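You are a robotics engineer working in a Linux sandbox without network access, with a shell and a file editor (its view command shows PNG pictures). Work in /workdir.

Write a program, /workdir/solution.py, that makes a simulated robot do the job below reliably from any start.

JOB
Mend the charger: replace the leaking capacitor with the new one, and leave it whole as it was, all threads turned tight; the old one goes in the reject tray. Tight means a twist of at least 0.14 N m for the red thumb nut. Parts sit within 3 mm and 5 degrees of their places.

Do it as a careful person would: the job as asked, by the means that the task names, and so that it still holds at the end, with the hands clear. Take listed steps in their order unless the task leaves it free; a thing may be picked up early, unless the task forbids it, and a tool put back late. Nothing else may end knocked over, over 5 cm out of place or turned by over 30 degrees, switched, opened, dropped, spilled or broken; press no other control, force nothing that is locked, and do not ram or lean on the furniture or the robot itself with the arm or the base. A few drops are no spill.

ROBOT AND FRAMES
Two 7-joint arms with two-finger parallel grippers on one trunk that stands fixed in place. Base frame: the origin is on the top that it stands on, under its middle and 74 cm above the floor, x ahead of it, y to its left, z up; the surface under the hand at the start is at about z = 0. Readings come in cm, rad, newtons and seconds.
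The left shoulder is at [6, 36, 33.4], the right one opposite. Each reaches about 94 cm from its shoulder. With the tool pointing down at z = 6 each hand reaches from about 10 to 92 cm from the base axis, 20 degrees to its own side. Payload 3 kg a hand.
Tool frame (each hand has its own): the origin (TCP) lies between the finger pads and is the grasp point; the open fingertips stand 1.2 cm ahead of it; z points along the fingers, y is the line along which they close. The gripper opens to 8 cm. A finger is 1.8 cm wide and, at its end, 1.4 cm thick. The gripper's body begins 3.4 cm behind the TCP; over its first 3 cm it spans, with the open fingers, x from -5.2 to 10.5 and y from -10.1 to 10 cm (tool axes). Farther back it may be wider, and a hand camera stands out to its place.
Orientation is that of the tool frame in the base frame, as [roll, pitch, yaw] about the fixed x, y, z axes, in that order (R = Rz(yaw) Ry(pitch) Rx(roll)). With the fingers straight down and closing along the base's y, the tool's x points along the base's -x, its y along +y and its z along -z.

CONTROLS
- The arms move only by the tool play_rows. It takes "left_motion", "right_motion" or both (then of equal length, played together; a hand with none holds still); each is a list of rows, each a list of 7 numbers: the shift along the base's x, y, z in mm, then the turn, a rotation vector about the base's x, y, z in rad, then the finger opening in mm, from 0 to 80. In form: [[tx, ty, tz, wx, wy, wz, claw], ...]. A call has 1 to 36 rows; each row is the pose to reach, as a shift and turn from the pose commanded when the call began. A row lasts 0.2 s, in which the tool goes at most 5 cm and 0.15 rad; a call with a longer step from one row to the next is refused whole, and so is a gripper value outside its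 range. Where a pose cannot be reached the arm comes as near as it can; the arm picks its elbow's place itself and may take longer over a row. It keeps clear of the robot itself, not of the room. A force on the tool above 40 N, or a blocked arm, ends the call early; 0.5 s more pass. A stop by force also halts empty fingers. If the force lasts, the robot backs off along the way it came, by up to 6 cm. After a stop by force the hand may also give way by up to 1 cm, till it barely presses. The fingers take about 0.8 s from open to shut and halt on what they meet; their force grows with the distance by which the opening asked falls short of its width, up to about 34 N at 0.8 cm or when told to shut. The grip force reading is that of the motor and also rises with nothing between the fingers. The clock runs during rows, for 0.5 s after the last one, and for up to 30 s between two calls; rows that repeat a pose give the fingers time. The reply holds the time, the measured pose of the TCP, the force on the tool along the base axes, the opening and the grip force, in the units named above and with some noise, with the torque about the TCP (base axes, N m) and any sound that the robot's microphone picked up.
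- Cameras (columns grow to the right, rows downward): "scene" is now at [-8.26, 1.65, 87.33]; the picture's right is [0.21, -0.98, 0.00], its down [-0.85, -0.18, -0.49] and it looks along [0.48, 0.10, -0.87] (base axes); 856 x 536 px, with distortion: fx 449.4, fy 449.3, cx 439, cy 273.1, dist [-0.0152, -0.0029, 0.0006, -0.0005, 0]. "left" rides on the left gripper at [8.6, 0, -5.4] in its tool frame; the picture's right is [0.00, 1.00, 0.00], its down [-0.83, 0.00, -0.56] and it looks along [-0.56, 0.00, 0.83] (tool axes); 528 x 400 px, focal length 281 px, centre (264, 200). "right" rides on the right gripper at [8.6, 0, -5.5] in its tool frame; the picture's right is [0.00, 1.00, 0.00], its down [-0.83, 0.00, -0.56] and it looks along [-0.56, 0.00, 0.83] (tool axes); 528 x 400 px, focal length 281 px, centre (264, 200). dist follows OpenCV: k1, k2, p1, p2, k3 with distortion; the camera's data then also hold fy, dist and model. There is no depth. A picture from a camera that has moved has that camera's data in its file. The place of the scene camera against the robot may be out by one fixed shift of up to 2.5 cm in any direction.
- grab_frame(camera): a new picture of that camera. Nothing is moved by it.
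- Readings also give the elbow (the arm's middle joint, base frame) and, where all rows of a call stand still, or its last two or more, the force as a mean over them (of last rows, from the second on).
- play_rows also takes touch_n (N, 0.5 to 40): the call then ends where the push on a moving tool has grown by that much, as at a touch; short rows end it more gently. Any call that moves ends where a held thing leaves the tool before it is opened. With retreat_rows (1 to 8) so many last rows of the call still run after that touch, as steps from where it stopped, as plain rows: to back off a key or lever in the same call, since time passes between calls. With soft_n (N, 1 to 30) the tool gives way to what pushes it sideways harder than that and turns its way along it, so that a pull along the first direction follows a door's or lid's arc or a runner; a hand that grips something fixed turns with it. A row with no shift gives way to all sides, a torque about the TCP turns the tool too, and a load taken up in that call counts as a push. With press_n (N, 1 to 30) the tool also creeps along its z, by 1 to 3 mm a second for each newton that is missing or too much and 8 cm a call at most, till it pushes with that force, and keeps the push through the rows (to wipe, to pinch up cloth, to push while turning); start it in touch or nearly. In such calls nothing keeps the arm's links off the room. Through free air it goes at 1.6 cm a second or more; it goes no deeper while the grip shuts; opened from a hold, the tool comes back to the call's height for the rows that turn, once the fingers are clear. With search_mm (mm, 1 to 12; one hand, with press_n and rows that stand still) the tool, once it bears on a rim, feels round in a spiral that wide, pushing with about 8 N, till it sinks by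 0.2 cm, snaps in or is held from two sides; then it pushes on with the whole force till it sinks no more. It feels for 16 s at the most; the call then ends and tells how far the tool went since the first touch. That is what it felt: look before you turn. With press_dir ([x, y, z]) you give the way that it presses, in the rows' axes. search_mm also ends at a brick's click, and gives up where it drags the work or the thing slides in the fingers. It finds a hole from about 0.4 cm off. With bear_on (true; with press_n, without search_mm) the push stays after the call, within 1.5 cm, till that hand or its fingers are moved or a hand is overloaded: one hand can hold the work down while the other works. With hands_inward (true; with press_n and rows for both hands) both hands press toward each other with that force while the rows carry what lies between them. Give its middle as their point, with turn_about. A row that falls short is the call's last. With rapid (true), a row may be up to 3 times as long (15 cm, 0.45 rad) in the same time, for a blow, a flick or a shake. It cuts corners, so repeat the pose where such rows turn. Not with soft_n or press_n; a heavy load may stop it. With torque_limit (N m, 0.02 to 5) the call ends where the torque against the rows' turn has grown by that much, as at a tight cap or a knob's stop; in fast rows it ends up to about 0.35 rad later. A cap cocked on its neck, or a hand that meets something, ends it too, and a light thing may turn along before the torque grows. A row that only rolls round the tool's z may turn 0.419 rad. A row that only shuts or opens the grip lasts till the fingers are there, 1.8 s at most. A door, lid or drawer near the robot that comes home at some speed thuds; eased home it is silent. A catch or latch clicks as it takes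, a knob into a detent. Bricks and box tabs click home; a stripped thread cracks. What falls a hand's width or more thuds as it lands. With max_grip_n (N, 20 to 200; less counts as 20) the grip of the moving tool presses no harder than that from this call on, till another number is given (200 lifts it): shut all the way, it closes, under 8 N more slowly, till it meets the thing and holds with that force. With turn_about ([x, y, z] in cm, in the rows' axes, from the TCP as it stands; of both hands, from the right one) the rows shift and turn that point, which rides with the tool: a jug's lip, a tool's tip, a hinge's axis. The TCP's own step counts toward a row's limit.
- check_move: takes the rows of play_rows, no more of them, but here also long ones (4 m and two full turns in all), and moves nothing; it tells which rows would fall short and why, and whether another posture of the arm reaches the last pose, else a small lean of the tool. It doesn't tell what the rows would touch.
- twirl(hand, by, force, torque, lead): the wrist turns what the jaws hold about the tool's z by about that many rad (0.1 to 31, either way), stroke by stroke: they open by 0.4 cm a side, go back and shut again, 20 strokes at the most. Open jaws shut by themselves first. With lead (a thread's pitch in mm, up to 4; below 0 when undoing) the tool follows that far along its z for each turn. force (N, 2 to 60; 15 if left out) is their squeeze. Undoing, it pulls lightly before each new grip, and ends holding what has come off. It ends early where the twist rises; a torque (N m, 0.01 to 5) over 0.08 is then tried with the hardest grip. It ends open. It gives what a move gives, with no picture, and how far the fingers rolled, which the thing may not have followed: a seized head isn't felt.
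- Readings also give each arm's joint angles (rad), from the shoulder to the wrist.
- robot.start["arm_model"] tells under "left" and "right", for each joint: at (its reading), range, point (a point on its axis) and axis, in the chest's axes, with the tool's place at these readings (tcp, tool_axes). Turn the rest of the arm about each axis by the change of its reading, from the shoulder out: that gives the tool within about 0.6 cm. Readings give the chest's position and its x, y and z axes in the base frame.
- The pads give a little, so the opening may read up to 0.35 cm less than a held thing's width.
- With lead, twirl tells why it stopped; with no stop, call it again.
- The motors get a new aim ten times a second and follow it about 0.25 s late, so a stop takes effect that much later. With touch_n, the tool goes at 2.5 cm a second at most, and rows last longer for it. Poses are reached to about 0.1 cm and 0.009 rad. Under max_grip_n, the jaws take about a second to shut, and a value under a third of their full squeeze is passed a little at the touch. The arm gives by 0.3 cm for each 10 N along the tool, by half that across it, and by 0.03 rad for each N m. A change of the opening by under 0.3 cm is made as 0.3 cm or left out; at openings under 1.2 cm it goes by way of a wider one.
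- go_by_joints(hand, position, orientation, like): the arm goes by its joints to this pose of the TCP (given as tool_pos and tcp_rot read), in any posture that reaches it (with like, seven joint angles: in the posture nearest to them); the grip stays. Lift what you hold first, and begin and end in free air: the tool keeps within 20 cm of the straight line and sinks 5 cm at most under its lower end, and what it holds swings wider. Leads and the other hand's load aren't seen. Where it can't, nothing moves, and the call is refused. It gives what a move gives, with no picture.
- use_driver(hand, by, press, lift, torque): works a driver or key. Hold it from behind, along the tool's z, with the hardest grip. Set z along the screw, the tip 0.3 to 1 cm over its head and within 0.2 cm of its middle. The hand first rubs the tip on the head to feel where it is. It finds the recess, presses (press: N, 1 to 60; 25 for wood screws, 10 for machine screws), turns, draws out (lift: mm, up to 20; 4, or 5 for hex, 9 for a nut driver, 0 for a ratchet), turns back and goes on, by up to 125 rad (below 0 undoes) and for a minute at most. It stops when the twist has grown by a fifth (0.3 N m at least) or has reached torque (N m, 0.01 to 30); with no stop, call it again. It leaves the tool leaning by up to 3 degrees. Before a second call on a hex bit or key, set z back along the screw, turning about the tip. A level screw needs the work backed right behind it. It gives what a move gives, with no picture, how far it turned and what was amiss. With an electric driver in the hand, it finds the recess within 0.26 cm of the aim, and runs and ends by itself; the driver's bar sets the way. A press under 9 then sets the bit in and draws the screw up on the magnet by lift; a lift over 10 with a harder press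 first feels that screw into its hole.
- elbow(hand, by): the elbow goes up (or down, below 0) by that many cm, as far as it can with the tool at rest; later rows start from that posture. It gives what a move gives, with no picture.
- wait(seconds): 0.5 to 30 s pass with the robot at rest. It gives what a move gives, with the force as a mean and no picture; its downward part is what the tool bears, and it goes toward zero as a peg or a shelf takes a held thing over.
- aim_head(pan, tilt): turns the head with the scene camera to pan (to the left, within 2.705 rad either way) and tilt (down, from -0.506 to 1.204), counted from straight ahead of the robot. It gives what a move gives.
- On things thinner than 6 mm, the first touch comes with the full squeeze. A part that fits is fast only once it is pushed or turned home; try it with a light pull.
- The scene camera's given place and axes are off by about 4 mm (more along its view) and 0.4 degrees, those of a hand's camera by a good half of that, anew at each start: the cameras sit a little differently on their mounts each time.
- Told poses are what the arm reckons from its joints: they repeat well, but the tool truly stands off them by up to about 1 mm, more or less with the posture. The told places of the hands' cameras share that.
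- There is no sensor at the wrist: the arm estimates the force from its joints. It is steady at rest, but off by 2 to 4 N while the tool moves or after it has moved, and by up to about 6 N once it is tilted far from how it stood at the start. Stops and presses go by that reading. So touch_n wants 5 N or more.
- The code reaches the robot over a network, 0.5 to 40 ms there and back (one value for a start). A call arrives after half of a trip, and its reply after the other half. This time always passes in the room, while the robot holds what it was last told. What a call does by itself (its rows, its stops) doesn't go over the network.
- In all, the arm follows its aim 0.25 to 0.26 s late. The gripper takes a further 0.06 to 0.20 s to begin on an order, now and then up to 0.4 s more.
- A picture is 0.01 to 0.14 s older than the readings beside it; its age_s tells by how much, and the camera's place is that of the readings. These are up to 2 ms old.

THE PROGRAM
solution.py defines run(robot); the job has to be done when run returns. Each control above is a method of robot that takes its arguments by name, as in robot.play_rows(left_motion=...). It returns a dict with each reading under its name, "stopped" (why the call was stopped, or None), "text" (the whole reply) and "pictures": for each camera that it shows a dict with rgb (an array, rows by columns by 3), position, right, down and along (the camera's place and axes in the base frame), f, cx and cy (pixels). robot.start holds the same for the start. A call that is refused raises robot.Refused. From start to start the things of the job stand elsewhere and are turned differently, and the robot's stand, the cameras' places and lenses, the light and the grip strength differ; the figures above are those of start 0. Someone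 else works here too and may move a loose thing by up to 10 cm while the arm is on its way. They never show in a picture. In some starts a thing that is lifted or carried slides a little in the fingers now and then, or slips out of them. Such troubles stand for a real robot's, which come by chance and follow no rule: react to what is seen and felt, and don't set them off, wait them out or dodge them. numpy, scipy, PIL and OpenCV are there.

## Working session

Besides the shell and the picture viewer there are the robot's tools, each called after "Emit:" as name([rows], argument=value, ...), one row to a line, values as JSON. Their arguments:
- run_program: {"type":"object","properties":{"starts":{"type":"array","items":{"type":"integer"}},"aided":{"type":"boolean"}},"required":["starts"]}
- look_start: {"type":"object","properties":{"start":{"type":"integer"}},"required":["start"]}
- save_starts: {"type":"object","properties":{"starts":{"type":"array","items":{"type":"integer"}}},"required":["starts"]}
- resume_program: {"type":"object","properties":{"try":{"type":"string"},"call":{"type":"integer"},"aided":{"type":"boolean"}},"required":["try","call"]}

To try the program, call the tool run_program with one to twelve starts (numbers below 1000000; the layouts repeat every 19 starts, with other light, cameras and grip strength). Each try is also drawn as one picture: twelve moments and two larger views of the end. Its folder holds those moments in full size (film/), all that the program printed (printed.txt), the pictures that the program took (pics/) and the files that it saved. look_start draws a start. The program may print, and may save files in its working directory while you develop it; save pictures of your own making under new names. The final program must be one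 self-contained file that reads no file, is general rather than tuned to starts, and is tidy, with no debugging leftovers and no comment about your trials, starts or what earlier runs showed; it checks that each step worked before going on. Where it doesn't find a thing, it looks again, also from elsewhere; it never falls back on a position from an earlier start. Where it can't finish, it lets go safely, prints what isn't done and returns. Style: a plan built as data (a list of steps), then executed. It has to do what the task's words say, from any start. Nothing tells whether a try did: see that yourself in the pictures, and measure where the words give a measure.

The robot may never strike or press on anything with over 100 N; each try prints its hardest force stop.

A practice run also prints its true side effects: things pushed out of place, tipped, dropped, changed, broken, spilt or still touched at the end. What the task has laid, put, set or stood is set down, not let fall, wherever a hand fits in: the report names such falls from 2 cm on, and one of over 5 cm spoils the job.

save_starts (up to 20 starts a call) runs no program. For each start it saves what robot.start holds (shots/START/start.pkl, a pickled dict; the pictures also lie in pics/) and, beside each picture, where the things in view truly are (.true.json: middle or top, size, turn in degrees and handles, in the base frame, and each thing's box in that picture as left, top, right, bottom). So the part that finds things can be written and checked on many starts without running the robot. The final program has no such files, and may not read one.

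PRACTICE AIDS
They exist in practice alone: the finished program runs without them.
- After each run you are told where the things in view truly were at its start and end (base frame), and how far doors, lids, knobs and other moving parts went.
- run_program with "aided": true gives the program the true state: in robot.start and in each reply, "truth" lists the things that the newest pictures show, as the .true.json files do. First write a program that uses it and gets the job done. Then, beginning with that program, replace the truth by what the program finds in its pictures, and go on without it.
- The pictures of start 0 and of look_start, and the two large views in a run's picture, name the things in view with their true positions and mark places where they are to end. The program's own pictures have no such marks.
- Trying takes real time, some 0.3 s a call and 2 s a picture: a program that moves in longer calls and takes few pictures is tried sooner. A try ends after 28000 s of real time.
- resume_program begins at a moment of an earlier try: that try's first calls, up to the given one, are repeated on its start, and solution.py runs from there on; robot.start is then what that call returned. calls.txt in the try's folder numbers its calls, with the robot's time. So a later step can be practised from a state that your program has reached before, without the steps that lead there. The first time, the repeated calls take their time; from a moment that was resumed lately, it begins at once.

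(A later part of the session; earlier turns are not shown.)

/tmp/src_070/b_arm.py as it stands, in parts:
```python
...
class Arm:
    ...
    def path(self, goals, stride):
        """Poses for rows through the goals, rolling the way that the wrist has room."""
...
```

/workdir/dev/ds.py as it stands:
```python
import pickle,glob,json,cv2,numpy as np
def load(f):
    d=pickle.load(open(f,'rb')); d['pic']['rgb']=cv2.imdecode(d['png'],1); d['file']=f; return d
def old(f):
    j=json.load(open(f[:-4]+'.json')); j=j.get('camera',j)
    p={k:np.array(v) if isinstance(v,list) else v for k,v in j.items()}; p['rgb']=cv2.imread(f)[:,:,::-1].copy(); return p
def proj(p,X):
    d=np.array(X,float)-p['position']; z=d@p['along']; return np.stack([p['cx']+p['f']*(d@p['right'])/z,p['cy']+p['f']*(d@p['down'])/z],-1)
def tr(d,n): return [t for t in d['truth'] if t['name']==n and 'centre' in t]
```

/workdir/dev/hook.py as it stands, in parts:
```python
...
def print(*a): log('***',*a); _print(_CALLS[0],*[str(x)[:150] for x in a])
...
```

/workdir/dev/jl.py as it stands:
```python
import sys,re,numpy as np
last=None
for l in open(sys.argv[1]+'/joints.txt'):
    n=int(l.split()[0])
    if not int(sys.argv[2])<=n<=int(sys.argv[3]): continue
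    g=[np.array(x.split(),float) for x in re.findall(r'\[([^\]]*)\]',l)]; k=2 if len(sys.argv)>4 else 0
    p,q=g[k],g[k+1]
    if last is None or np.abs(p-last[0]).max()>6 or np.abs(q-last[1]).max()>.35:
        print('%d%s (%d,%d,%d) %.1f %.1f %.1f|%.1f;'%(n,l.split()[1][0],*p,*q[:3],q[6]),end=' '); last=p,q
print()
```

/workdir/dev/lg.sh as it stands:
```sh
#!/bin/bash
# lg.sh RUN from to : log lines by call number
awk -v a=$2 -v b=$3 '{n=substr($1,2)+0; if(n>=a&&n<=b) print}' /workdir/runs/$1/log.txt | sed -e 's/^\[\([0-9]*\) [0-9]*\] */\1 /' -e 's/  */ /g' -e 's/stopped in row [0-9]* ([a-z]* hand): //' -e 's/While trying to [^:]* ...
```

```bash
cd /workdir; ls runs/075_start229; ls runs/076_start229; python3 dev/cl.py 64 | tail -60
```

```text
calls.txt
film
film.png
joints.txt
log.txt
pics
printed.txt
s17.pkl
s18.pkl
s19.pkl
solution.py
v001.pkl
v002.pkl
v003.pkl
v004.pkl
v005.pkl
v006.pkl
v007.pkl
v008.pkl
v009.pkl
v010.pkl
v011.pkl
v012.pkl
v013.pkl
v014.pkl
v015.pkl
v016.pkl
v017.pkl
v018.pkl
v019.pkl
v020.pkl
v021.pkl
v022.pkl
v023.pkl
v024.pkl
v025.pkl
v026.pkl
v027.pkl
v028.pkl
v029.pkl
v030.pkl
v031.pkl
v032.pkl
v033.pkl
v034.pkl
v035.pkl
v036.pkl
v037.pkl
v038.pkl
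v039.pkl
v040.pkl
v041.pkl
v042.pkl
v043.pkl
v044.pkl
v045.pkl
v046.pkl
v047.pkl
v048.pkl
v049.pkl
v050.pkl
v051.pkl
v052.pkl
v053.pkl
v054.pkl
v055.pkl
v056.pkl
v057.pkl
v058.pkl
v059.pkl
v060.pkl
v061.pkl
v062.pkl
v063.pkl
v064.pkl
calls.txt
film
film.png
log.txt
pics
printed.txt
solution.py
8.2 674 [58. 19. 33.] [-1.2  0.6  1.7  2.  -0.6  1.2  0.2] (26, 15) 075_start229
13.3 441 [38.  0. 28.] [ 1.6 -0.4 -0.7  2.6  1.   0.3 -1.7] (26, 20) 064_start149
14.7 323 [38.  2. 28.] [ 1.4 -0.4 -0.6  2.7  1.1  0.4 -1.8] (26, 20) 064_start130
14.8 316 [38.  0. 28.] [ 1.1 -0.3 -0.4  2.6  1.2  0.5 -1.8] (26, 15) 067_start136
15.1 303 [41. 36. 29.] [-0.  -0.6  0.   2.7  0.   1.  -0. ] (26, 15) 067_start134
15.1 303 [41. 36. 29.] [-0.  -0.6  0.   2.7  0.   1.  -0. ] (26, 15) 067_start138
15.1 331 [42. 36. 29.] [-0.  -0.6  0.   2.7  0.   1.  -0. ] (26, 15) 072_start229
15.5 61 [21. 68. 29.] [-1.1 -0.6 -0.   2.7 -0.   1.   0. ] (26, 20) 064_start111
15.5 704 [21. 68. 29.] [-1.1 -0.6 -0.   2.7 -0.   1.   0. ] (26, 20) 064_start137
15.5 314 [21. 68. 29.] [-1.1 -0.6 -0.   2.7 -0.   1.   0. ] (26, 20) 064_start156
15.5 305 [21. 68. 29.] [-1.1 -0.6 -0.   2.7 -0.   1.   0. ] (26, 20) 067_start137
15.5 482 [21. 68. 29.] [-1.1 -0.6 -0.   2.7 -0.   1.   0. ] (26, 20) 067_start149
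15.5 301 [21. 68. 29.] [-1.1 -0.6 -0.   2.7 -0.   1.   0. ] (26, 20) 067_start156
15.5 425 [21. 68. 29.] [-1.1 -0.6 -0.   2.7 -0.   1.   0. ] (26, 20) 067_start168
25
7.3 [ 1.9 -0.5 -1.1  2.7  0.5  0.2 -1.4] 067_start133 (36, 15) [19. -8.  5.] [ 1.1  0.3  0.1  2.5 -0.1  0.3  1.4]
12.4 [ 1.6 -0.3 -0.7  2.6  1.   0.3 -1.7] 064_start149 (26, 20) [ 26. -13.   5.] [ 1.1  0.5  0.   2.3 -0.   0.4  1.2]
13.3 [ 1.4 -0.3 -0.6  2.6  1.1  0.4 -1.8] 064_start130 (26, 20) [ 27. -14.   5.] [ 1.1  0.5  0.1  2.2 -0.1  0.4  1.2]
14.8 [ 1.1 -0.3 -0.4  2.6  1.2  0.5 -1.8] 067_start136 (26, 15) [ 28. -16.   5.] [ 1.   0.5  0.2  2.1 -0.2  0.5  1.3]
15.0 [ 1.2 -0.3 -0.4  2.6  1.2  0.5 -1.8] 064_start137 (26, 20) [16. -1.  5.] [ 1.1  0.2  0.2  2.7 -0.2  0.2 -1.4]
15.0 [ 1.2 -0.3 -0.4  2.6  1.2  0.5 -1.8] 064_start156 (26, 20) [16. -2.  5.] [ 1.1  0.2  0.2  2.7 -0.2  0.2 -1.4]
15.0 [ 1.2 -0.3 -0.4  2.6  1.2  0.5 -1.8] 067_start137 (26, 20) [16. -2.  5.] [ 1.1  0.2  0.2  2.7 -0.2  0.2 -1.4]
15.0 [ 1.2 -0.3 -0.4  2.6  1.2  0.4 -1.8] 067_start156 (26, 20) [16. -2.  5.] [ 1.1  0.2  0.1  2.7 -0.2  0.2 -1.4]
15.0 [ 1.2 -0.3 -0.4  2.6  1.2  0.5 -1.8] 067_start175 (26, 20) [16. -2.  5.] [ 1.1  0.2  0.2  2.7 -0.2  0.2 -1.4]
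16.6 [ 1.  -0.3 -0.2  2.6  1.3  0.5 -1.9] 064_start124 (31, 15) [17.  7.  5.] [ 0.5  0.2  0.5  2.9 -0.8  0.1  1.5]
16.6 [ 1.  -0.3 -0.2  2.6  1.2  0.5 -1.8] 064_start127 (31, 25) [25. -6.  5.] [ 0.7  0.4  0.4  2.5 -0.5  0.3  1.5]
16.6 [ 1.  -0.3 -0.2  2.6  1.3  0.5 -1.9] 067_start124 (31, 15) [ 20. -10.   5.] [ 0.8  0.4  0.4  2.4 -0.5  0.4  1.1]
16.6 [ 1.  -0.3 -0.2  2.6  1.2  0.5 -1.8] 067_start135 (36, 15) [22.  3.  5.] [ 0.7  0.2  0.3  2.8 -0.4  0.2 -0.1]
19.3 [ 0.6 -0.2  0.2  2.6  1.3  0.6 -1.9] 064_start122 (31, 20) [35. -9.  5.] [ 0.5  0.5  0.5  2.2 -0.5  0.5  1.4]
```

```bash
cd /workdir; dev/lg.sh 075_start229 531 800 210; python3 dev/jl.py runs/075_start229 620 720 L
```

```text
534 play_rows z3.29 F [0.3, 2.7, 0.0] gap 0.0 TOUCH 
537 draw_out [25.53 1.25 7.1 ]
539 elbow z7.10 F [-1.4, 1.1, -3.0] gap 3.59 right hand OOR: row 1 
558 examine second nut at [27. 0. 1.] s0.93/m78/t180/z-0.0 s0.93/m78/t180/z-0.0 s0.92/m62/t178/z0.0 n17 2s [27.11 0.28 0.68] yaw7.0 tilt180.0 err[ 0.01 -0.02 -0.02] true 154.0/180
558 find second nut [27.11 0.28 0.68] yaw7.0 tilt180.0 err[ 0.01 -0.02 -0.02] true 154.0/180
559 choose_grasp right move it w2.1 [27.1 0.3 1.7] yaw-23 lean25 awk0.8
563 confirm second nut d[ 0. -0.03 0. ] dyaw-0.1 s0.96
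568 take hold[-0.17 -0. 0.33] rot[164.2 43.4 36.4] gap2.08
570 choose_place [ 29.9 -11.2 1.9] yaw165 lean-25 tilt130 rest90
574 play_rows z1.98 F [-0.6, 0.7, 0.6] gap 2.08 TOUCH 
583 elbow z17.99 F [0.8, 1.0, -1.8] gap 3.56 right hand OOR: row 1 
598 examine second nut at [ 28. -11. 1.] s0.94/m78/t180/z-0.0 s0.89/m72/t180/z-0.0 s0.96/m65/t177/z-0.1 n17 2s [ 28.21 -10.87 0.68] yaw29.7 tilt180.0 err[ 0.01 -0.07 -0.02] true -24.0/180
598 find second nut [ 28.21 -10.87 0.68] yaw29.7 tilt180.0 err[ 0.01 -0.07 -0.02] true -24.0/180
598 set_down second nut s0.74 [ 28.21 -10.87 0.68] yaw29.7 tilt180.0 err[ 0.01 -0.07 -0.02] true -24.0/180
602 find second nut [ 28.18 -10.84 0.68] yaw29.7 tilt180.0 err[-0.02 -0.04 -0.02] true -24.0/180
611 choose_grasp left move it w2.1 [ 28.2 -10.8 1.7] yaw-60 lean-25 awk0.0
615 confirm second nut d[-0.11 0.1 0. ] dyaw-3.5 s0.90
619 take hold[0.16 0. 0.34] rot[-113.6 -113.5 25. ] gap2.08
621 choose_place [ 24. -14.1 1.6] yaw-90 lean45 tilt110 rest90
622 elbow z3.71 F [-0.8, 0.0, 1.6] gap 1.16 left hand OOR: row 1 
624 play_rows z3.69 F [-0.9, 0.8, 1.2] gap 1.16 the held thing left the tool 
624 *** the second nut slipped out of the fingers.
625 elbow z3.70 F [-1.0, 2.2, 2.0] gap 1.16 left hand OOR: row 1 
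637 find charger [26.03 15.01 5.6 ] yaw88.8 err[ 0.03 0.01 -0. ] true -90.0/0
649 examine second nut at [ 28. -11. 1.] s0.96/m82/t180/z-0.0 s0.93/m78/t180/z-0.0 s0.95/m65/t176/z0.0 n18 2s [ 28.15 -10.73 0.68] yaw0.1 tilt180.0 err[-0.05 -0.03 -0.02] true -35.0/180
649 find second nut [ 28.15 -10.73 0.68] yaw0.1 tilt180.0 err[-0.05 -0.03 -0.02] true -35.0/180
658 choose_grasp left move it w2.1 [ 28.1 -10.7 1.7] yaw0 lean-25 awk0.0
662 confirm second nut d[-0.09 -0.01 0. ] dyaw-0.6 s0.90
666 take hold[0.12 0. 0.3 ] rot[-175.7 -0.1 38.9] gap2.05
668 elbow z3.75 F [-3.2, 1.4, 0.3] gap 2.05 left hand OOR: row 1 
670 *** go_by_joints was refused: it found no way there; nothing moved.
671 elbow z36.58 F [-1.2, -0.2, 0.2] gap 2.05 left hand OOR: row 1 | the left forearm leant on something, up to 129 N | hardest press of base, trunk or arm so far: 121 N | stops so far: 1 | stopped (left hand):
674 go_by_joints z33.20 F [-0.8, 2.4, -0.7] gap 2.05 hardest press of base, trunk or arm so far: 121 N | stops so far: 2, the hardest at 40 N | stopped (left hand): the force on the tool passed its limit at 40 
675 choose_place [ 24. -14. 1.6] yaw-90 lean45 tilt110 rest90
676 elbow z33.19 F [-3.3, 2.2, -1.3] gap 2.05 left hand OOR: row 1 | hardest press of base, trunk or arm so far: 121 N | stops so far: 2, the hardest at 40 N 
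680 play_rows z1.67 F [-3.6, -1.0, 1.3] gap 1.97 hardest press of base, trunk or arm so far: 121 N | stops so far: 2, the hardest at 40 N | TOUCH 
684 elbow z3.79 F [-4.9, 0.6, 0.2] gap 3.56 left hand OOR: row 1 | hardest press of base, trunk or arm so far: 121 N | stops so far: 2, the hardest at 40 N 
703 find second nut [ 24.1 -13.46 1. ] yaw90.1 tilt90.0 err[-0. -0.06 0. ] true -179.0/90
703 set_down second nut s0.43 [ 24.1 -13.46 1. ] yaw90.1 tilt90.0 err[-0. -0.06 0. ] true -179.0/90
707 find charger [25.99 14.88 5.6 ] yaw89.0 err[-0.01 -0.12 -0. ] true -90.0/0
711 find second nut [ 24.06 -13.45 1. ] yaw90.5 tilt90.0 err[-0.04 -0.05 0. ] true -179.0/90
712 choose_grasp right move it w2.1 [ 24.1 -13.2 1.7] yaw91 lean45 awk0.0
716 confirm second nut d[ 0.07 -0.04 0. ] dyaw-1.1 s0.68
720 take hold[ 0.13 -0. 1.1 ] rot[-0. 45.4 -0.1] gap1.97
722 choose_place [25.6 -9.2 1.3] yaw165 lean-25 tilt20 rest0
726 play_rows z1.49 F [0.3, 2.0, -1.1] gap 1.97 hardest press of base, trunk or arm so far: 121 N | stops so far: 2, the hardest at 40 N | TOUCH 
729 set_down second nut s0.63 [25.31 -9.07 0.67] yaw165.6 err[-0.09 -0.07 -0.03] true -169.0/0
733 find second nut [25.39 -9.06 0.67] yaw165.7 err[-0.01 -0.06 -0.03] true -169.0/0
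734 choose_grasp right fit it w2.1 [25.4 -9.1 1.7] yaw166 lean-0 awk0.0
738 confirm second nut d[ 0.02 -0. 0. ] dyaw-0.3 s0.75
742 take hold[-0.03 0. 1.68] rot[-0. 0.1 -0.1] gap1.97
746 gauge hold[-0.03 0.03 1.74] rot[-0. 0. 0.] s0.41 [22.86 20.67 13.89] yaw103.9 tilt0.2 err[-0.04 0.07 -0.11] true 126.0/0
746 confirm charger d[-0.07 0.07 0. ] dyaw-0.0 s0.80
749 play_rows z12.40 F [-5.2, 0.9, -1.3] gap 1.97 hardest press of base, trunk or arm so far: 121 N | stops so far: 2, the hardest at 40 N | TOUCH 
749 slide_home second nut left 0.43 F[-5.2 0.9 -1.3]
754 twirl z11.94 F [0.2, 2.7, -1.7] gap 3.21 hardest press of base, trunk or arm so far: 121 N | stops so far: 2, the hardest at 40 N | fingers rolled: 18.5 | strokes: 7 T[-0.09, -0.1, -0.09]
756 twirl z11.74 F [-1.2, 1.2, -1.5] gap 3.43 hardest press of base, trunk or arm so far: 121 N | stops so far: 2, the hardest at 40 N | fingers rolled: 18.5 | strokes: 7 T[-0.02, -0.25, -0.06]
758 twirl z11.88 F [-1.0, 1.5, -1.1] gap 3.21 hardest press of base, trunk or arm so far: 121 N | stops so far: 2, the hardest at 40 N | fingers rolled: 1.78 | strokes: 3 | stopped: the twist at the wrist rose 
787 wring 0.30 0.18/2.08 0.15/2.08 0.16/2.08 -0.01/2.08 -0.10/2.05 -0.15/2.00 -0.07/1.97 0.10/1.97 0.12/1.97 0.18/1.97 0.33/1.97 0.28/1.97 0.32/1.97 0.21/2.02 0.18/2.05 0.15/2.08 idle 0.01
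788 STEP 18 turn the first thumb nut tight j [ 1.1 0.4 0.2 -0.5]
792 find charger [25.98 14.98 5.6 ] yaw88.8 err[-0.02 -0.02 -0. ] true -90.0/0
796 find first nut [12.33 -4.84 0.68] yaw90.4 err[ 0.03 -0.04 -0.02] true -172.0/0
797 choose_grasp right fit it w2.1 [12.3 -4.8 1.8] yaw150 lean-0 awk0.0
620p (28,-11,4) 0.5 0.6 0.5|1.7; 627p (42,36,29) -0.3 -0.6 0.3|-0.2; 629g (21,68,29) -1.1 -0.6 -0.0|0.0; 630g (-17,63,29) -2.2 -0.6 -0.0|0.0; 631p (-26,74,29) -2.2 -0.1 -0.1|0.0; 655p (-17,63,29) -2.2 -0.6 -0.1|0.0; 656g (21,68,29) -1.1 -0.6 -0.0|0.0; 657g (41,36,29) -0.0 -0.6 0.0|-0.0; 661p (28,-11,6) -1.0 -0.7 2.3|1.3; 668e (28,-11,4) -1.4 -0.6 2.6|1.9; 670p (56,23,37) -1.3 0.8 1.9|0.6; 674g (58,19,33) -1.2 0.6 1.7|0.2; 676e (58,19,33) -1.2 0.2 1.6|-0.1; 678p (24,-14,7) 0.5 1.3 1.2|0.3; 684e (24,-16,4) 0.9 1.0 0.5|0.0; 688p (34,21,29) 0.0 -0.7 0.5|0.2; 689p (42,36,29) -0.2 -0.6 0.2|-0.1; 691g (21,68,29) -1.1 -0.6 -0.0|0.0; 692g (-17,63,29) -2.2 -0.6 -0.1|0.0; 693p (-26,74,29) -2.2 -0.1 -0.1|0.0; 
```

```bash
cd /workdir; for r in 067_start133 064_start149 064_start130 064_start122; do n=$(grep -n "\[38\. *[-0-9. ]*28\.\]" runs/$r/joints.txt | head -1 | cut -d: -f1); echo $r; sed -n "$((n-9)),$((n))p" runs/$r/joints.txt | awk -F'[][]' '{print $1, $6, "|", $8}'; done; python3 - <<'E'
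import sys; sys.path.insert(0,'dev')
import pickle,numpy as np
M=pickle.load(open('/workdir/runs/072_start229/s00.pkl','rb'))['arm_model']
for s in M: print(s, np.round(M[s]['range'],2).tolist())
E
```

```text
067_start133
296 go_by  42. 36. 29. | -0.  -0.6  0.   2.7  0.   1.  -0. 
298 play_  42. 36. 29. | -0.  -0.6  0.   2.7  0.   1.  -0. 
300 play_  19. -8.  6. |  0.5  0.4  0.7  2.5 -0.7  0.4  1.8
302 play_  19. -8.  2. |  0.6  0.5  0.5  2.4 -0.9  0.3  1.9
303 play_  19. -8.  2. |  0.6  0.5  0.5  2.4 -0.9  0.3  1.9
304 play_  19. -8.  2. |  0.6  0.5  0.5  2.4 -0.9  0.3  1.9
305 play_  19. -8.  3. |  0.6  0.5  0.6  2.4 -0.8  0.4  1.8
306 play_  19. -8.  5. |  0.5  0.4  0.6  2.5 -0.7  0.4  1.8
307 elbow  19. -8.  5. |  1.1  0.3  0.1  2.5 -0.1  0.3  1.4
309 play_  38.  0. 28. |  1.9 -0.5 -1.1  2.7  0.5  0.2 -1.4
064_start149
421 play_   26. -13.   6. |  0.6  0.5  0.6  2.2 -0.6  0.5  1.6
423 play_   26. -13.   2. |  0.6  0.6  0.5  2.2 -0.7  0.4  1.6
424 play_   26. -13.   2. |  0.6  0.6  0.5  2.2 -0.7  0.4  1.6
425 play_   26. -13.   2. |  0.6  0.6  0.5  2.2 -0.7  0.4  1.6
426 play_   26. -13.   2. |  0.6  0.6  0.5  2.2 -0.7  0.4  1.6
427 play_   26. -13.   2. |  0.6  0.6  0.5  2.2 -0.7  0.4  1.6
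428 play_   26. -13.   3. |  0.6  0.6  0.5  2.2 -0.6  0.5  1.6
429 play_   26. -13.   5. |  0.6  0.6  0.5  2.2 -0.6  0.5  1.6
430 elbow   26. -13.   5. |  1.1  0.5  0.   2.3 -0.   0.4  1.2
432 play_  38. -0. 28. |  1.6 -0.3 -0.7  2.6  1.   0.3 -1.7
064_start130
304 play_   27. -14.   6. |  0.6  0.6  0.6  2.2 -0.6  0.5  1.6
306 play_   27. -14.   2. |  0.6  0.6  0.5  2.2 -0.7  0.5  1.7
307 play_   27. -14.   2. |  0.6  0.7  0.5  2.2 -0.7  0.5  1.7
308 play_   27. -14.   2. |  0.6  0.7  0.5  2.2 -0.7  0.5  1.7
309 play_   27. -14.   2. |  0.6  0.7  0.5  2.2 -0.7  0.5  1.6
310 play_   27. -14.   2. |  0.6  0.7  0.5  2.2 -0.7  0.5  1.6
311 play_   27. -14.   3. |  0.6  0.6  0.5  2.2 -0.6  0.5  1.6
312 play_   27. -14.   5. |  0.6  0.6  0.5  2.2 -0.6  0.5  1.6
313 elbow   27. -14.   5. |  1.1  0.5  0.1  2.2 -0.1  0.4  1.2
315 play_  38.  0. 28. |  1.4 -0.3 -0.6  2.6  1.1  0.4 -1.8
064_start122
303 go_by  21. 68. 29. | -1.1 -0.6 -0.   2.7 -0.   1.   0. 
304 go_by  42. 36. 29. | -0.  -0.6  0.   2.7  0.   1.  -0. 
306 play_  42. 36. 29. | -0.  -0.6  0.   2.7  0.   1.  -0. 
308 play_  35. -9.  6. |  0.5  0.5  0.5  2.2 -0.5  0.5  1.3
310 play_  35. -9.  2. |  0.5  0.6  0.4  2.2 -0.6  0.4  1.4
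311 play_  35. -9.  2. |  0.5  0.6  0.4  2.2 -0.6  0.4  1.4
312 play_  35. -9.  2. |  0.5  0.6  0.4  2.2 -0.6  0.4  1.4
313 play_  35. -9.  3. |  0.5  0.6  0.4  2.2 -0.6  0.4  1.4
314 play_  35. -9.  5. |  0.5  0.5  0.5  2.2 -0.5  0.5  1.4
316 play_  38. -0. 28. |  0.6 -0.2  0.2  2.6  1.3  0.6 -1.9
left [[-2.86, 2.86], [-1.73, 1.73], [-2.86, 2.86], [0.1, 3.04], [-2.86, 2.86], [-0.58, 3.12], [-3.65, 2.08]]
right [[-2.86, 2.86], [-1.73, 1.73], [-2.86, 2.86], [0.1, 3.04], [-2.86, 2.86], [-0.58, 3.12], [-3.65, 2.08]]
```

```bash
cd /workdir; grep -l "leant" runs/*/log.txt runs/*/printed.txt runs/*/calls.txt 2>/dev/null; grep -h "leant" runs/*/log.txt | cut -c1-250 | head; echo; grep -l "near the robot's body\|near the robot" runs/0[4-7]*/log.txt runs/0[4-7]*/printed.txt; grep -h "near the robot" runs/0[4-7]*/log.txt | grep -v '\*\*\*' | cut -c1-220 | head -20; dev/lg.sh 075_start229 797 1000 190 | sed -e 's/hardest press of base, trunk or arm so far: 121 N | //'
```

```text
runs/075_start229/log.txt
runs/014_start0/printed.txt
[671 1202]    elbow z36.58 F [-1.2, -0.2, 0.2] gap 2.05 left hand out of reach, approached as far as the arm can: row 1 | the left forearm leant on something, up to 129 N | hardest press of base, trunk or arm so far: 121 N | stops so far: 1 | stopped

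runs/046_start68/log.txt
runs/075_start229/log.txt
runs/075_start229/printed.txt
[272 645]    play_rows z5.44 F [2.0, 0.8, 0.7] gap 4.39 stops so far: 1 | stopped in row 2 (right hand): the arm was blocked (arm near the robot's body) 
[817 1519]    play_rows z2.03 F [-1.5, 3.9, -3.6] gap 3.59 hardest press of base, trunk or arm so far: 121 N | stops so far: 3, the hardest at 40 N | stopped in row 2 (right hand): the arm was blocked (arm near the robot
[832 1546]    play_rows z5.66 F [-1.4, 2.5, -3.0] gap 0.0 hardest press of base, trunk or arm so far: 121 N | stops so far: 4, the hardest at 40 N | stopped in row 7 (right hand): the arm was blocked (arm near the robot'
797 choose_grasp right fit it w2.1 [12.3 -4.8 1.8] yaw150 lean-0 awk0.0
801 confirm first nut d[ 0.02 -0.02 0. ] dyaw0.3 s0.86
802 play_rows z2.41 F [1.4, 1.6, -1.2] gap 3.59 stops so far: 2, the hardest at 40 N | TOUCH 
802 *** the fingers met something on their way to the first nut.
806 find charger [25.97 14.99 5.6 ] yaw88.8 err[-0.03 -0.01 -0. ] true -90.0/0
810 find first nut [12.33 -4.85 0.67] yaw90.5 err[ 0.03 -0.05 -0.03] true -172.0/0
811 choose_grasp right fit it w2.1 [12.3 -4.9 1.7] yaw-179 lean-0 awk0.0
815 confirm first nut d[-0.03 -0.03 0. ] dyaw-0.1 s0.86
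817 play_rows z2.03 F [-1.5, 3.9, -3.6] gap 3.59 stops so far: 3, the hardest at 40 N | the arm was blocked (arm near the robot's body) 
817 *** the right hand was stopped: the arm was blocked (arm near the robot's body); the commanded pose is now the measured one.
821 find charger [26.01 15.02 5.6 ] yaw88.7 err[ 0.01 0.02 -0. ] true -90.0/0
825 find first nut [12.31 -4.85 0.67] yaw90.6 err[ 0.01 -0.05 -0.03] true -172.0/0
830 play_rows z2.63 F [-0.2, 0.7, -1.4] gap 0.0 stops so far: 3, the hardest at 40 N | TOUCH 
832 play_rows z5.66 F [-1.4, 2.5, -3.0] gap 0.0 stops so far: 4, the hardest at 40 N | the arm was blocked (arm near the robot's body) 
832 *** the right hand was stopped: the arm was blocked (arm near the robot's body); the commanded pose is now the measured one.
836 find charger [25.98 15.03 5.6 ] yaw89.1 err[-0.02 0.03 -0. ] true -90.0/0
842 elbow z18.06 F [-0.3, 2.8, -2.5] gap 0.0 right hand OOR: row 1 | stops so far: 4, the hardest at 40 N 
857 examine first nut at [11. -7. 1.] s0.62/m45/t180/z-0.0 s0.76/m44/t0/z-0.0 s0.76/m44/t0/z-0.0 n18 1s [10.54 -6.78 0.68] yaw7.4 tilt180.0 err[-0.36 -0.08 -0.02] true -172.0/0
857 find first nut [10.54 -6.78 0.68] yaw7.4 tilt180.0 err[-0.36 -0.08 -0.02] true -172.0/0
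858 elbow z18.04 F [0.7, 2.2, -2.8] gap 0.0 right hand OOR: row 1 | stops so far: 4, the hardest at 40 N 
872 play_rows z2.58 F [-1.8, 1.0, 0.5] gap 0.0 stops so far: 4, the hardest at 40 N | TOUCH 
873 play_rows z2.58 F [-1.8, -0.8, 1.4] gap 0.0 stops so far: 5, the hardest at 40 N | the force on the tool passed its limit at 40 N (the
875 draw_out [ 35.12 -56.34 29.02]
904 examine first nut at [10. -8. 1.] s0.79/m46/t0/z-0.0 s0.78/m45/t0/z-0.0 s0.71/m42/t57/z-0.1 n18 2s [10.51 -8.13 0.68] yaw0.3 err[ 0.01 -0.03 -0.02] true -172.0/0
904 find first nut [10.51 -8.13 0.68] yaw0.3 err[ 0.01 -0.03 -0.02] true -172.0/0
914 choose_grasp right move it w2.1 [10.5 -8.1 1.8] yaw-180 lean-25 awk0.1
918 confirm first nut d[-0.02 0.01 0. ] dyaw0.8 s0.86
921 take hold[ 0.69 -0. 1.53] rot[ -39.3 0. -175.5] gap2.08
923 choose_place [24. -0. 1.7] yaw90 lean-25 tilt0 rest0
927 play_rows z1.67 F [-1.2, 1.8, -1.7] gap 2.08 stops so far: 5, the hardest at 40 N | TOUCH 
930 set_down first nut s0.69 [24.01 -0.12 0.68] yaw89.7 err[ 0.01 -0.02 -0.02] true 97.0/0
934 find first nut [23.92 -0.15 0.68] yaw89.9 err[-0.08 -0.05 -0.02] true 97.0/0
935 choose_grasp right fit it w2.1 [23.9 -0.1 1.8] yaw90 lean-0 awk0.0
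939 confirm first nut d[ 0.08 -0.05 0. ] dyaw-0.1 s0.84
943 take hold[-0.02 0. 1.79] rot[ 0. 0. -0.2] gap2.08
947 gauge hold[-0.02 -0.01 1.72] rot[-0. -0. -0.] s0.46 [22.72 9.35 14.06] yaw89.0 tilt0.2 err[ 0.02 -0.05 0.06] true 96.0/0
947 confirm charger d[-0.01 -0.09 0. ] dyaw0.2 s0.66
950 play_rows z12.99 F [-1.3, 2.6, -0.9] gap 2.08 stops so far: 5, the hardest at 40 N | TOUCH 
950 slide_home first nut left 1.04 F[-1.3 2.6 -0.9]
951 play_rows z12.51 F [-0.4, 3.4, 1.8] gap 1.97 the right tool went since the first touch: [0.0, -0.01, -0.01] | stops so far: 5, the har
952 play_rows z12.51 F [-0.3, 3.4, 1.6] gap 1.97 stops so far: 5, the hardest at 40 N | TOUCH 
952 slide_home first nut left 0.56 F[-0.3 3.4 1.6]
955 twirl z12.23 F [0.6, 1.6, -1.5] gap 3.19 stops so far: 5, the hardest at 40 N | fingers rolled: 17.802 | strokes: 7 T[-0.14, -0.04, -0
957 twirl z11.89 F [-0.6, 2.6, -0.7] gap 3.29 stops so far: 5, the hardest at 40 N | fingers rolled: 17.802 | strokes: 7 T[-0.16, -0.15, -
959 twirl z11.84 F [-1.3, 2.2, -1.3] gap 3.32 stops so far: 5, the hardest at 40 N | fingers rolled: 3.107 | strokes: 4 | stopped: the twi
988 wring 0.37 -0.17/2.02 -0.26/2.00 0.09/1.97 0.10/1.97 0.07/1.97 0.18/1.97 0.33/1.97 0.24/1.97 0.43/1.97 0.32/2.00 0.20/2.05 0.20/2.08 0.13/2.08 -0.05/2.08 0.01/2.08 -0.15/2.05 idle -0.04
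989 STEP 19 take the hands away j [ 0.6 0.2 0.6 -0.2]
```

```bash
cd /workdir; cat dev/vis.py dev/maps.py | head -120; cat dev/state.py dev/res.py
```

```text
import sys,os; sys.path.insert(0,'/workdir/dev')
import glob as _g
exec(compile(''.join(open(_f).read() for _f in sorted(_g.glob('/workdir/src/*.py'))),'src','exec'),globals())
from ds import load,old,tr,glob,pickle
np.set_printoptions(precision=2,suppress=True,linewidth=200)
class FakeArm:
    def __init__(s,side='right'): s.mount=np.zeros(6); s.white=None; s.side=side
def mkview(d,arm):
    arm.pose,arm.gap=d['pose'],d['gap']; v=View(d['pic'],arm); v.d=d; return v
def runviews(r,calibrated=False):
    arms={'left':FakeArm('left'),'right':FakeArm()}
    vs=[mkview(d,arms[d['side']]) for d in map(load,sorted(glob.glob(r+'/v*.pkl')))]
    for s,a in arms.items():
        p=[v for v in vs if v.arm is a]
        if p:
            a.white=p[-1].d.get('white'); 
            if a.white is None: a.white=mat_colour(p[0].rgb)
            if calibrated: a.mount=p[-1].d['mount']
    return vs
def oldview(f,arm,gap):
    p=old(f); cam=shift(*p['position']); cam[:3,:3]=np.array([p['right'],p['down'],p['along']]).T
    m=shift(8.6,0,-5.45); m[:3,:3]=np.array([[0,1,0],[-.8274,0,-.5617],[-.5617,0,.8274]]).T
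    return mkview(dict(pic=p,pose=cam@inverse(m),gap=gap),arm)
def draw(v,items,sc=1,crop=None,reach=3):
    im=v.rgb[:,:,::-1].copy(); im[v.hidden]=im[v.hidden]//2+np.array([60,0,60],np.uint8)
    im=cv2.resize(im,None,fx=sc,fy=sc,interpolation=cv2.INTER_CUBIC); allp=[]
    for patches,pose in items:
        for patch,pts,px,n in outline(v,patches,pose):
            o=v.edges(px,n,patch.colour,patch.around,reach); allp.append(px)
            for p,k in zip(px,o):
                c=(0,0,255) if not np.isfinite(k) else (0,255,0) if abs(k)<1.2 else (0,255,255)
                cv2.circle(im,tuple(((p+.5)*sc*8-4).round().astype(int).tolist()),8 if sc>1 else 5,c,-1,cv2.LINE_AA,3)
    if crop:
        c=(np.vstack(allp).mean(0) if allp else np.array([264,200]))*sc; w,h=crop
        im=cv2.getRectSubPix(im,(w,h),(float(np.clip(c[0],w/2,im.shape[1]-w/2)),float(np.clip(c[1],h/2,im.shape[0]-h/2))))
    return im
PAL={'mat':(90,140,90),'green':(0,255,0),'red':(0,0,255),'orange':(0,140,255),'beige':(120,220,240),'steel blue':(200,150,60),'blue':(255,0,0),'grey':(150,150,150),'white':(255,255,255),'brown':(0,60,110)}
def classes(v):
    im=np.zeros_like(v.rgb); im[:]=(120,0,120)
    for k in ('grey','mat','green','brown','orange','red','steel blue','blue','beige'): im[v.mask(k)]=PAL[k]
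    im[v.mask('white')&(np.indices(im.shape[:2]).sum(0)%2==0)]=255
    return im
def sheet(ims,cols,out='/tmp/m.png',sc=1):
    H=max(i.shape[0] for i in ims);W=max(i.shape[1] for i in ims)
    ims=[cv2.copyMakeBorder(i,0,H-i.shape[0],0,W-i.shape[1],0) for i in ims]
    while len(ims)%cols: ims.append(np.zeros_like(ims[0]))
    im=np.vstack([np.hstack(ims[i:i+cols]) for i in range(0,len(ims),cols)])
    cv2.imwrite(out,im if sc==1 else cv2.resize(im,None,fx=sc,fy=sc,interpolation=cv2.INTER_AREA))
def label(im,t): cv2.putText(im,t,(4,14),0,0.5,(0,255,255),1); return im
def dims(model,P0,obs,fixed=(),iters=(8,5,3,3)):
    "obs: list of [views,pose,slack]; refines the dimensions and the poses together"
    keys=[k for k in P0 if k not in fixed]; n=len(obs); mk=lambda P:model(type('P',(),P)); P0=dict(P0)
    for reach in iters:
        rows=[];rhs=[];M=mk(P0); Md={key:mk({**P0,key:P0[key]+.01}) for key in keys}
        for i,(vs,pose,slack) in enumerate(obs):
            for v in vs:
                for patch,pts,px,nr in outline(v,M,pose):
                    o=v.edges(px,nr,patch.colour,patch.around,reach); g=np.isfinite(o); pts,px,nr,o=pts[g],px[g],nr[g],o[g]
                    if not len(o): continue
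                    k=[j for j,m in enumerate(M) if m is patch][0]; J=np.zeros((len(o),len(keys)+6*n))
                    lo,hi=patch.corners.min(0),patch.corners.max(0); fr=(pts-lo)/np.maximum(hi-lo,1e-9)
                    for j,key in enumerate(keys):
                        c2=Md[key][k].corners; l2,h2=c2.min(0),c2.max(0)
                        J[:,j]=((v.project(carry(pose,l2+fr*(h2-l2)))-px)*nr).sum(1)/.01
                    for a in range(6):
                        d=np.zeros(6);d[a]=1e-3; J[:,len(keys)+6*i+a]=((v.project(carry(pose@nudge(d),pts))-px)*nr).sum(1)/1e-3
                    w=1/np.sqrt(1+(o/(reach/4))**2); rows.append(J*w[:,None]); rhs.append(o*w)
        pri=np.r_[[.3]*len(keys),np.concatenate([np.maximum(o[2],1e-6) for o in obs])]
        A=np.vstack(rows+[np.diag(1/pri)]);b=np.r_[np.concatenate(rhs),np.zeros(len(pri))]
        x=np.linalg.lstsq(A,b,rcond=None)[0]
        for j,k in enumerate(keys): P0[k]=round(float(P0[k]+x[j]),3)
        for i,o in enumerate(obs): o[1]=o[1]@nudge(x[len(keys)+6*i:][:6])
    print('rms %.2f'%np.std(b-A@x),P0); return mk(P0)
def set_heights(b,h): b.clear=np.unpackbits(h).reshape(b.clear.shape)>0 if h.ndim==1 else np.array([h<=z for z in LEVELS])
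def benchof(v):
    "Bench as the program knew it when the picture was taken"
    b=Bench(); th={'charger':b.charger,'reject tray':b.tray,**b.parts}; s=v.d['state']
    class A(Arm):
        pose=v.tool
        def __init__(s): pass
    arm=A(); by={**th,'left':arm,'right':arm,None:None}
    for k,(c,o) in s['things'].items(): th[k].carrier,th[k].offset=by[c],o
    b.th=th; b.held=[p for k,p in th.items() if s['things'][k][0]==v.d['side']]; return b
__name__='x'
exec(open('/workdir/dev/park.py').read())
def restored(r,step,upto=0):
    S=pickle.load(open('%s/s%02d.pkl'%(r,step),'rb'))['state']; m=Mender(Rb); b=m.bench
    th={'charger':b.charger,'reject tray':b.tray,**b.parts}; by={**th,'left':m.left,'right':m.right,None:None}
    for k,(c,o) in S['things'].items(): th[k].carrier,th[k].offset,th[k].parking=by[c],o,S['parking'][k]
    set_heights(b,S['heights']); return m
def pmap(m,sc=4):
    im=topmap(m,sc); H,W=im.shape[:2]
    px=lambda p:(np.array([W,H])-((p[:,:2]-CORNER)/CELL+.5)[:,::-1]*sc).astype(np.int32)
    for p in m.bench.parts.values():
        if p.parking is not None:
            s=np.vstack(solids_of(p.kind,p.parking)); cv2.polylines(im,[px(s[hull_of(s[:,:2])])],True,(255,255,255),1)
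    for c,r in(((6,-36),NEAREST),((6,-36),80),((6,36),17)): cv2.circle(im,px(np.array([c]))[0].tolist(),int(r/CELL*sc),(0,255,0),1)
    return im[int(10*sc):,int(10*sc):-int(20*sc)]
# state.py RUN:CALL:STEP[:LAST[:lost part]] ... -> dev/st.py with the states embedded (state of the last picture up to that call, or of the step's start)
import sys,pickle,base64,zlib,glob,re
out=[]
for a in sys.argv[1:]:
    r,call,step,last,lost=(a.split(':')+['',''])[:5]; r='/workdir/runs/'+r; call=int(call)
    S=max((s for s in(pickle.load(open(f,'rb')) for f in sorted(glob.glob(r+'/s[0-9]*.pkl'))) if s['call']<=call),key=lambda s:s['call'])
    for f in sorted(glob.glob(r+'/v*.pkl')):
        d=pickle.load(open(f,'rb'))
        if S['call']<d['call']<=call: S['state']={**d['state'],'heights':S['state']['heights']}
    t=[l for l in open(r+'/calls.txt') if re.match(r'\s*%d\b'%call,l)][0]; print(a,t.strip()[:100])
    S.update(call=call,step=int(step),last=int(last) if last else None,lost=lost.replace('_',' '),t=float(re.search(r'([0-9.]+) ?s',t).group(1))); out.append(S)
open('/workdir/dev/st.py','w').write('STATE=%r\n'%base64.b64encode(zlib.compress(pickle.dumps(out))))

def _res(robot):
    m,S=resumed(robot); m.recover(); steps(m,S['step'],S['last'] and S['last']+1)
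def run(robot): guarded(_res,robot)
```

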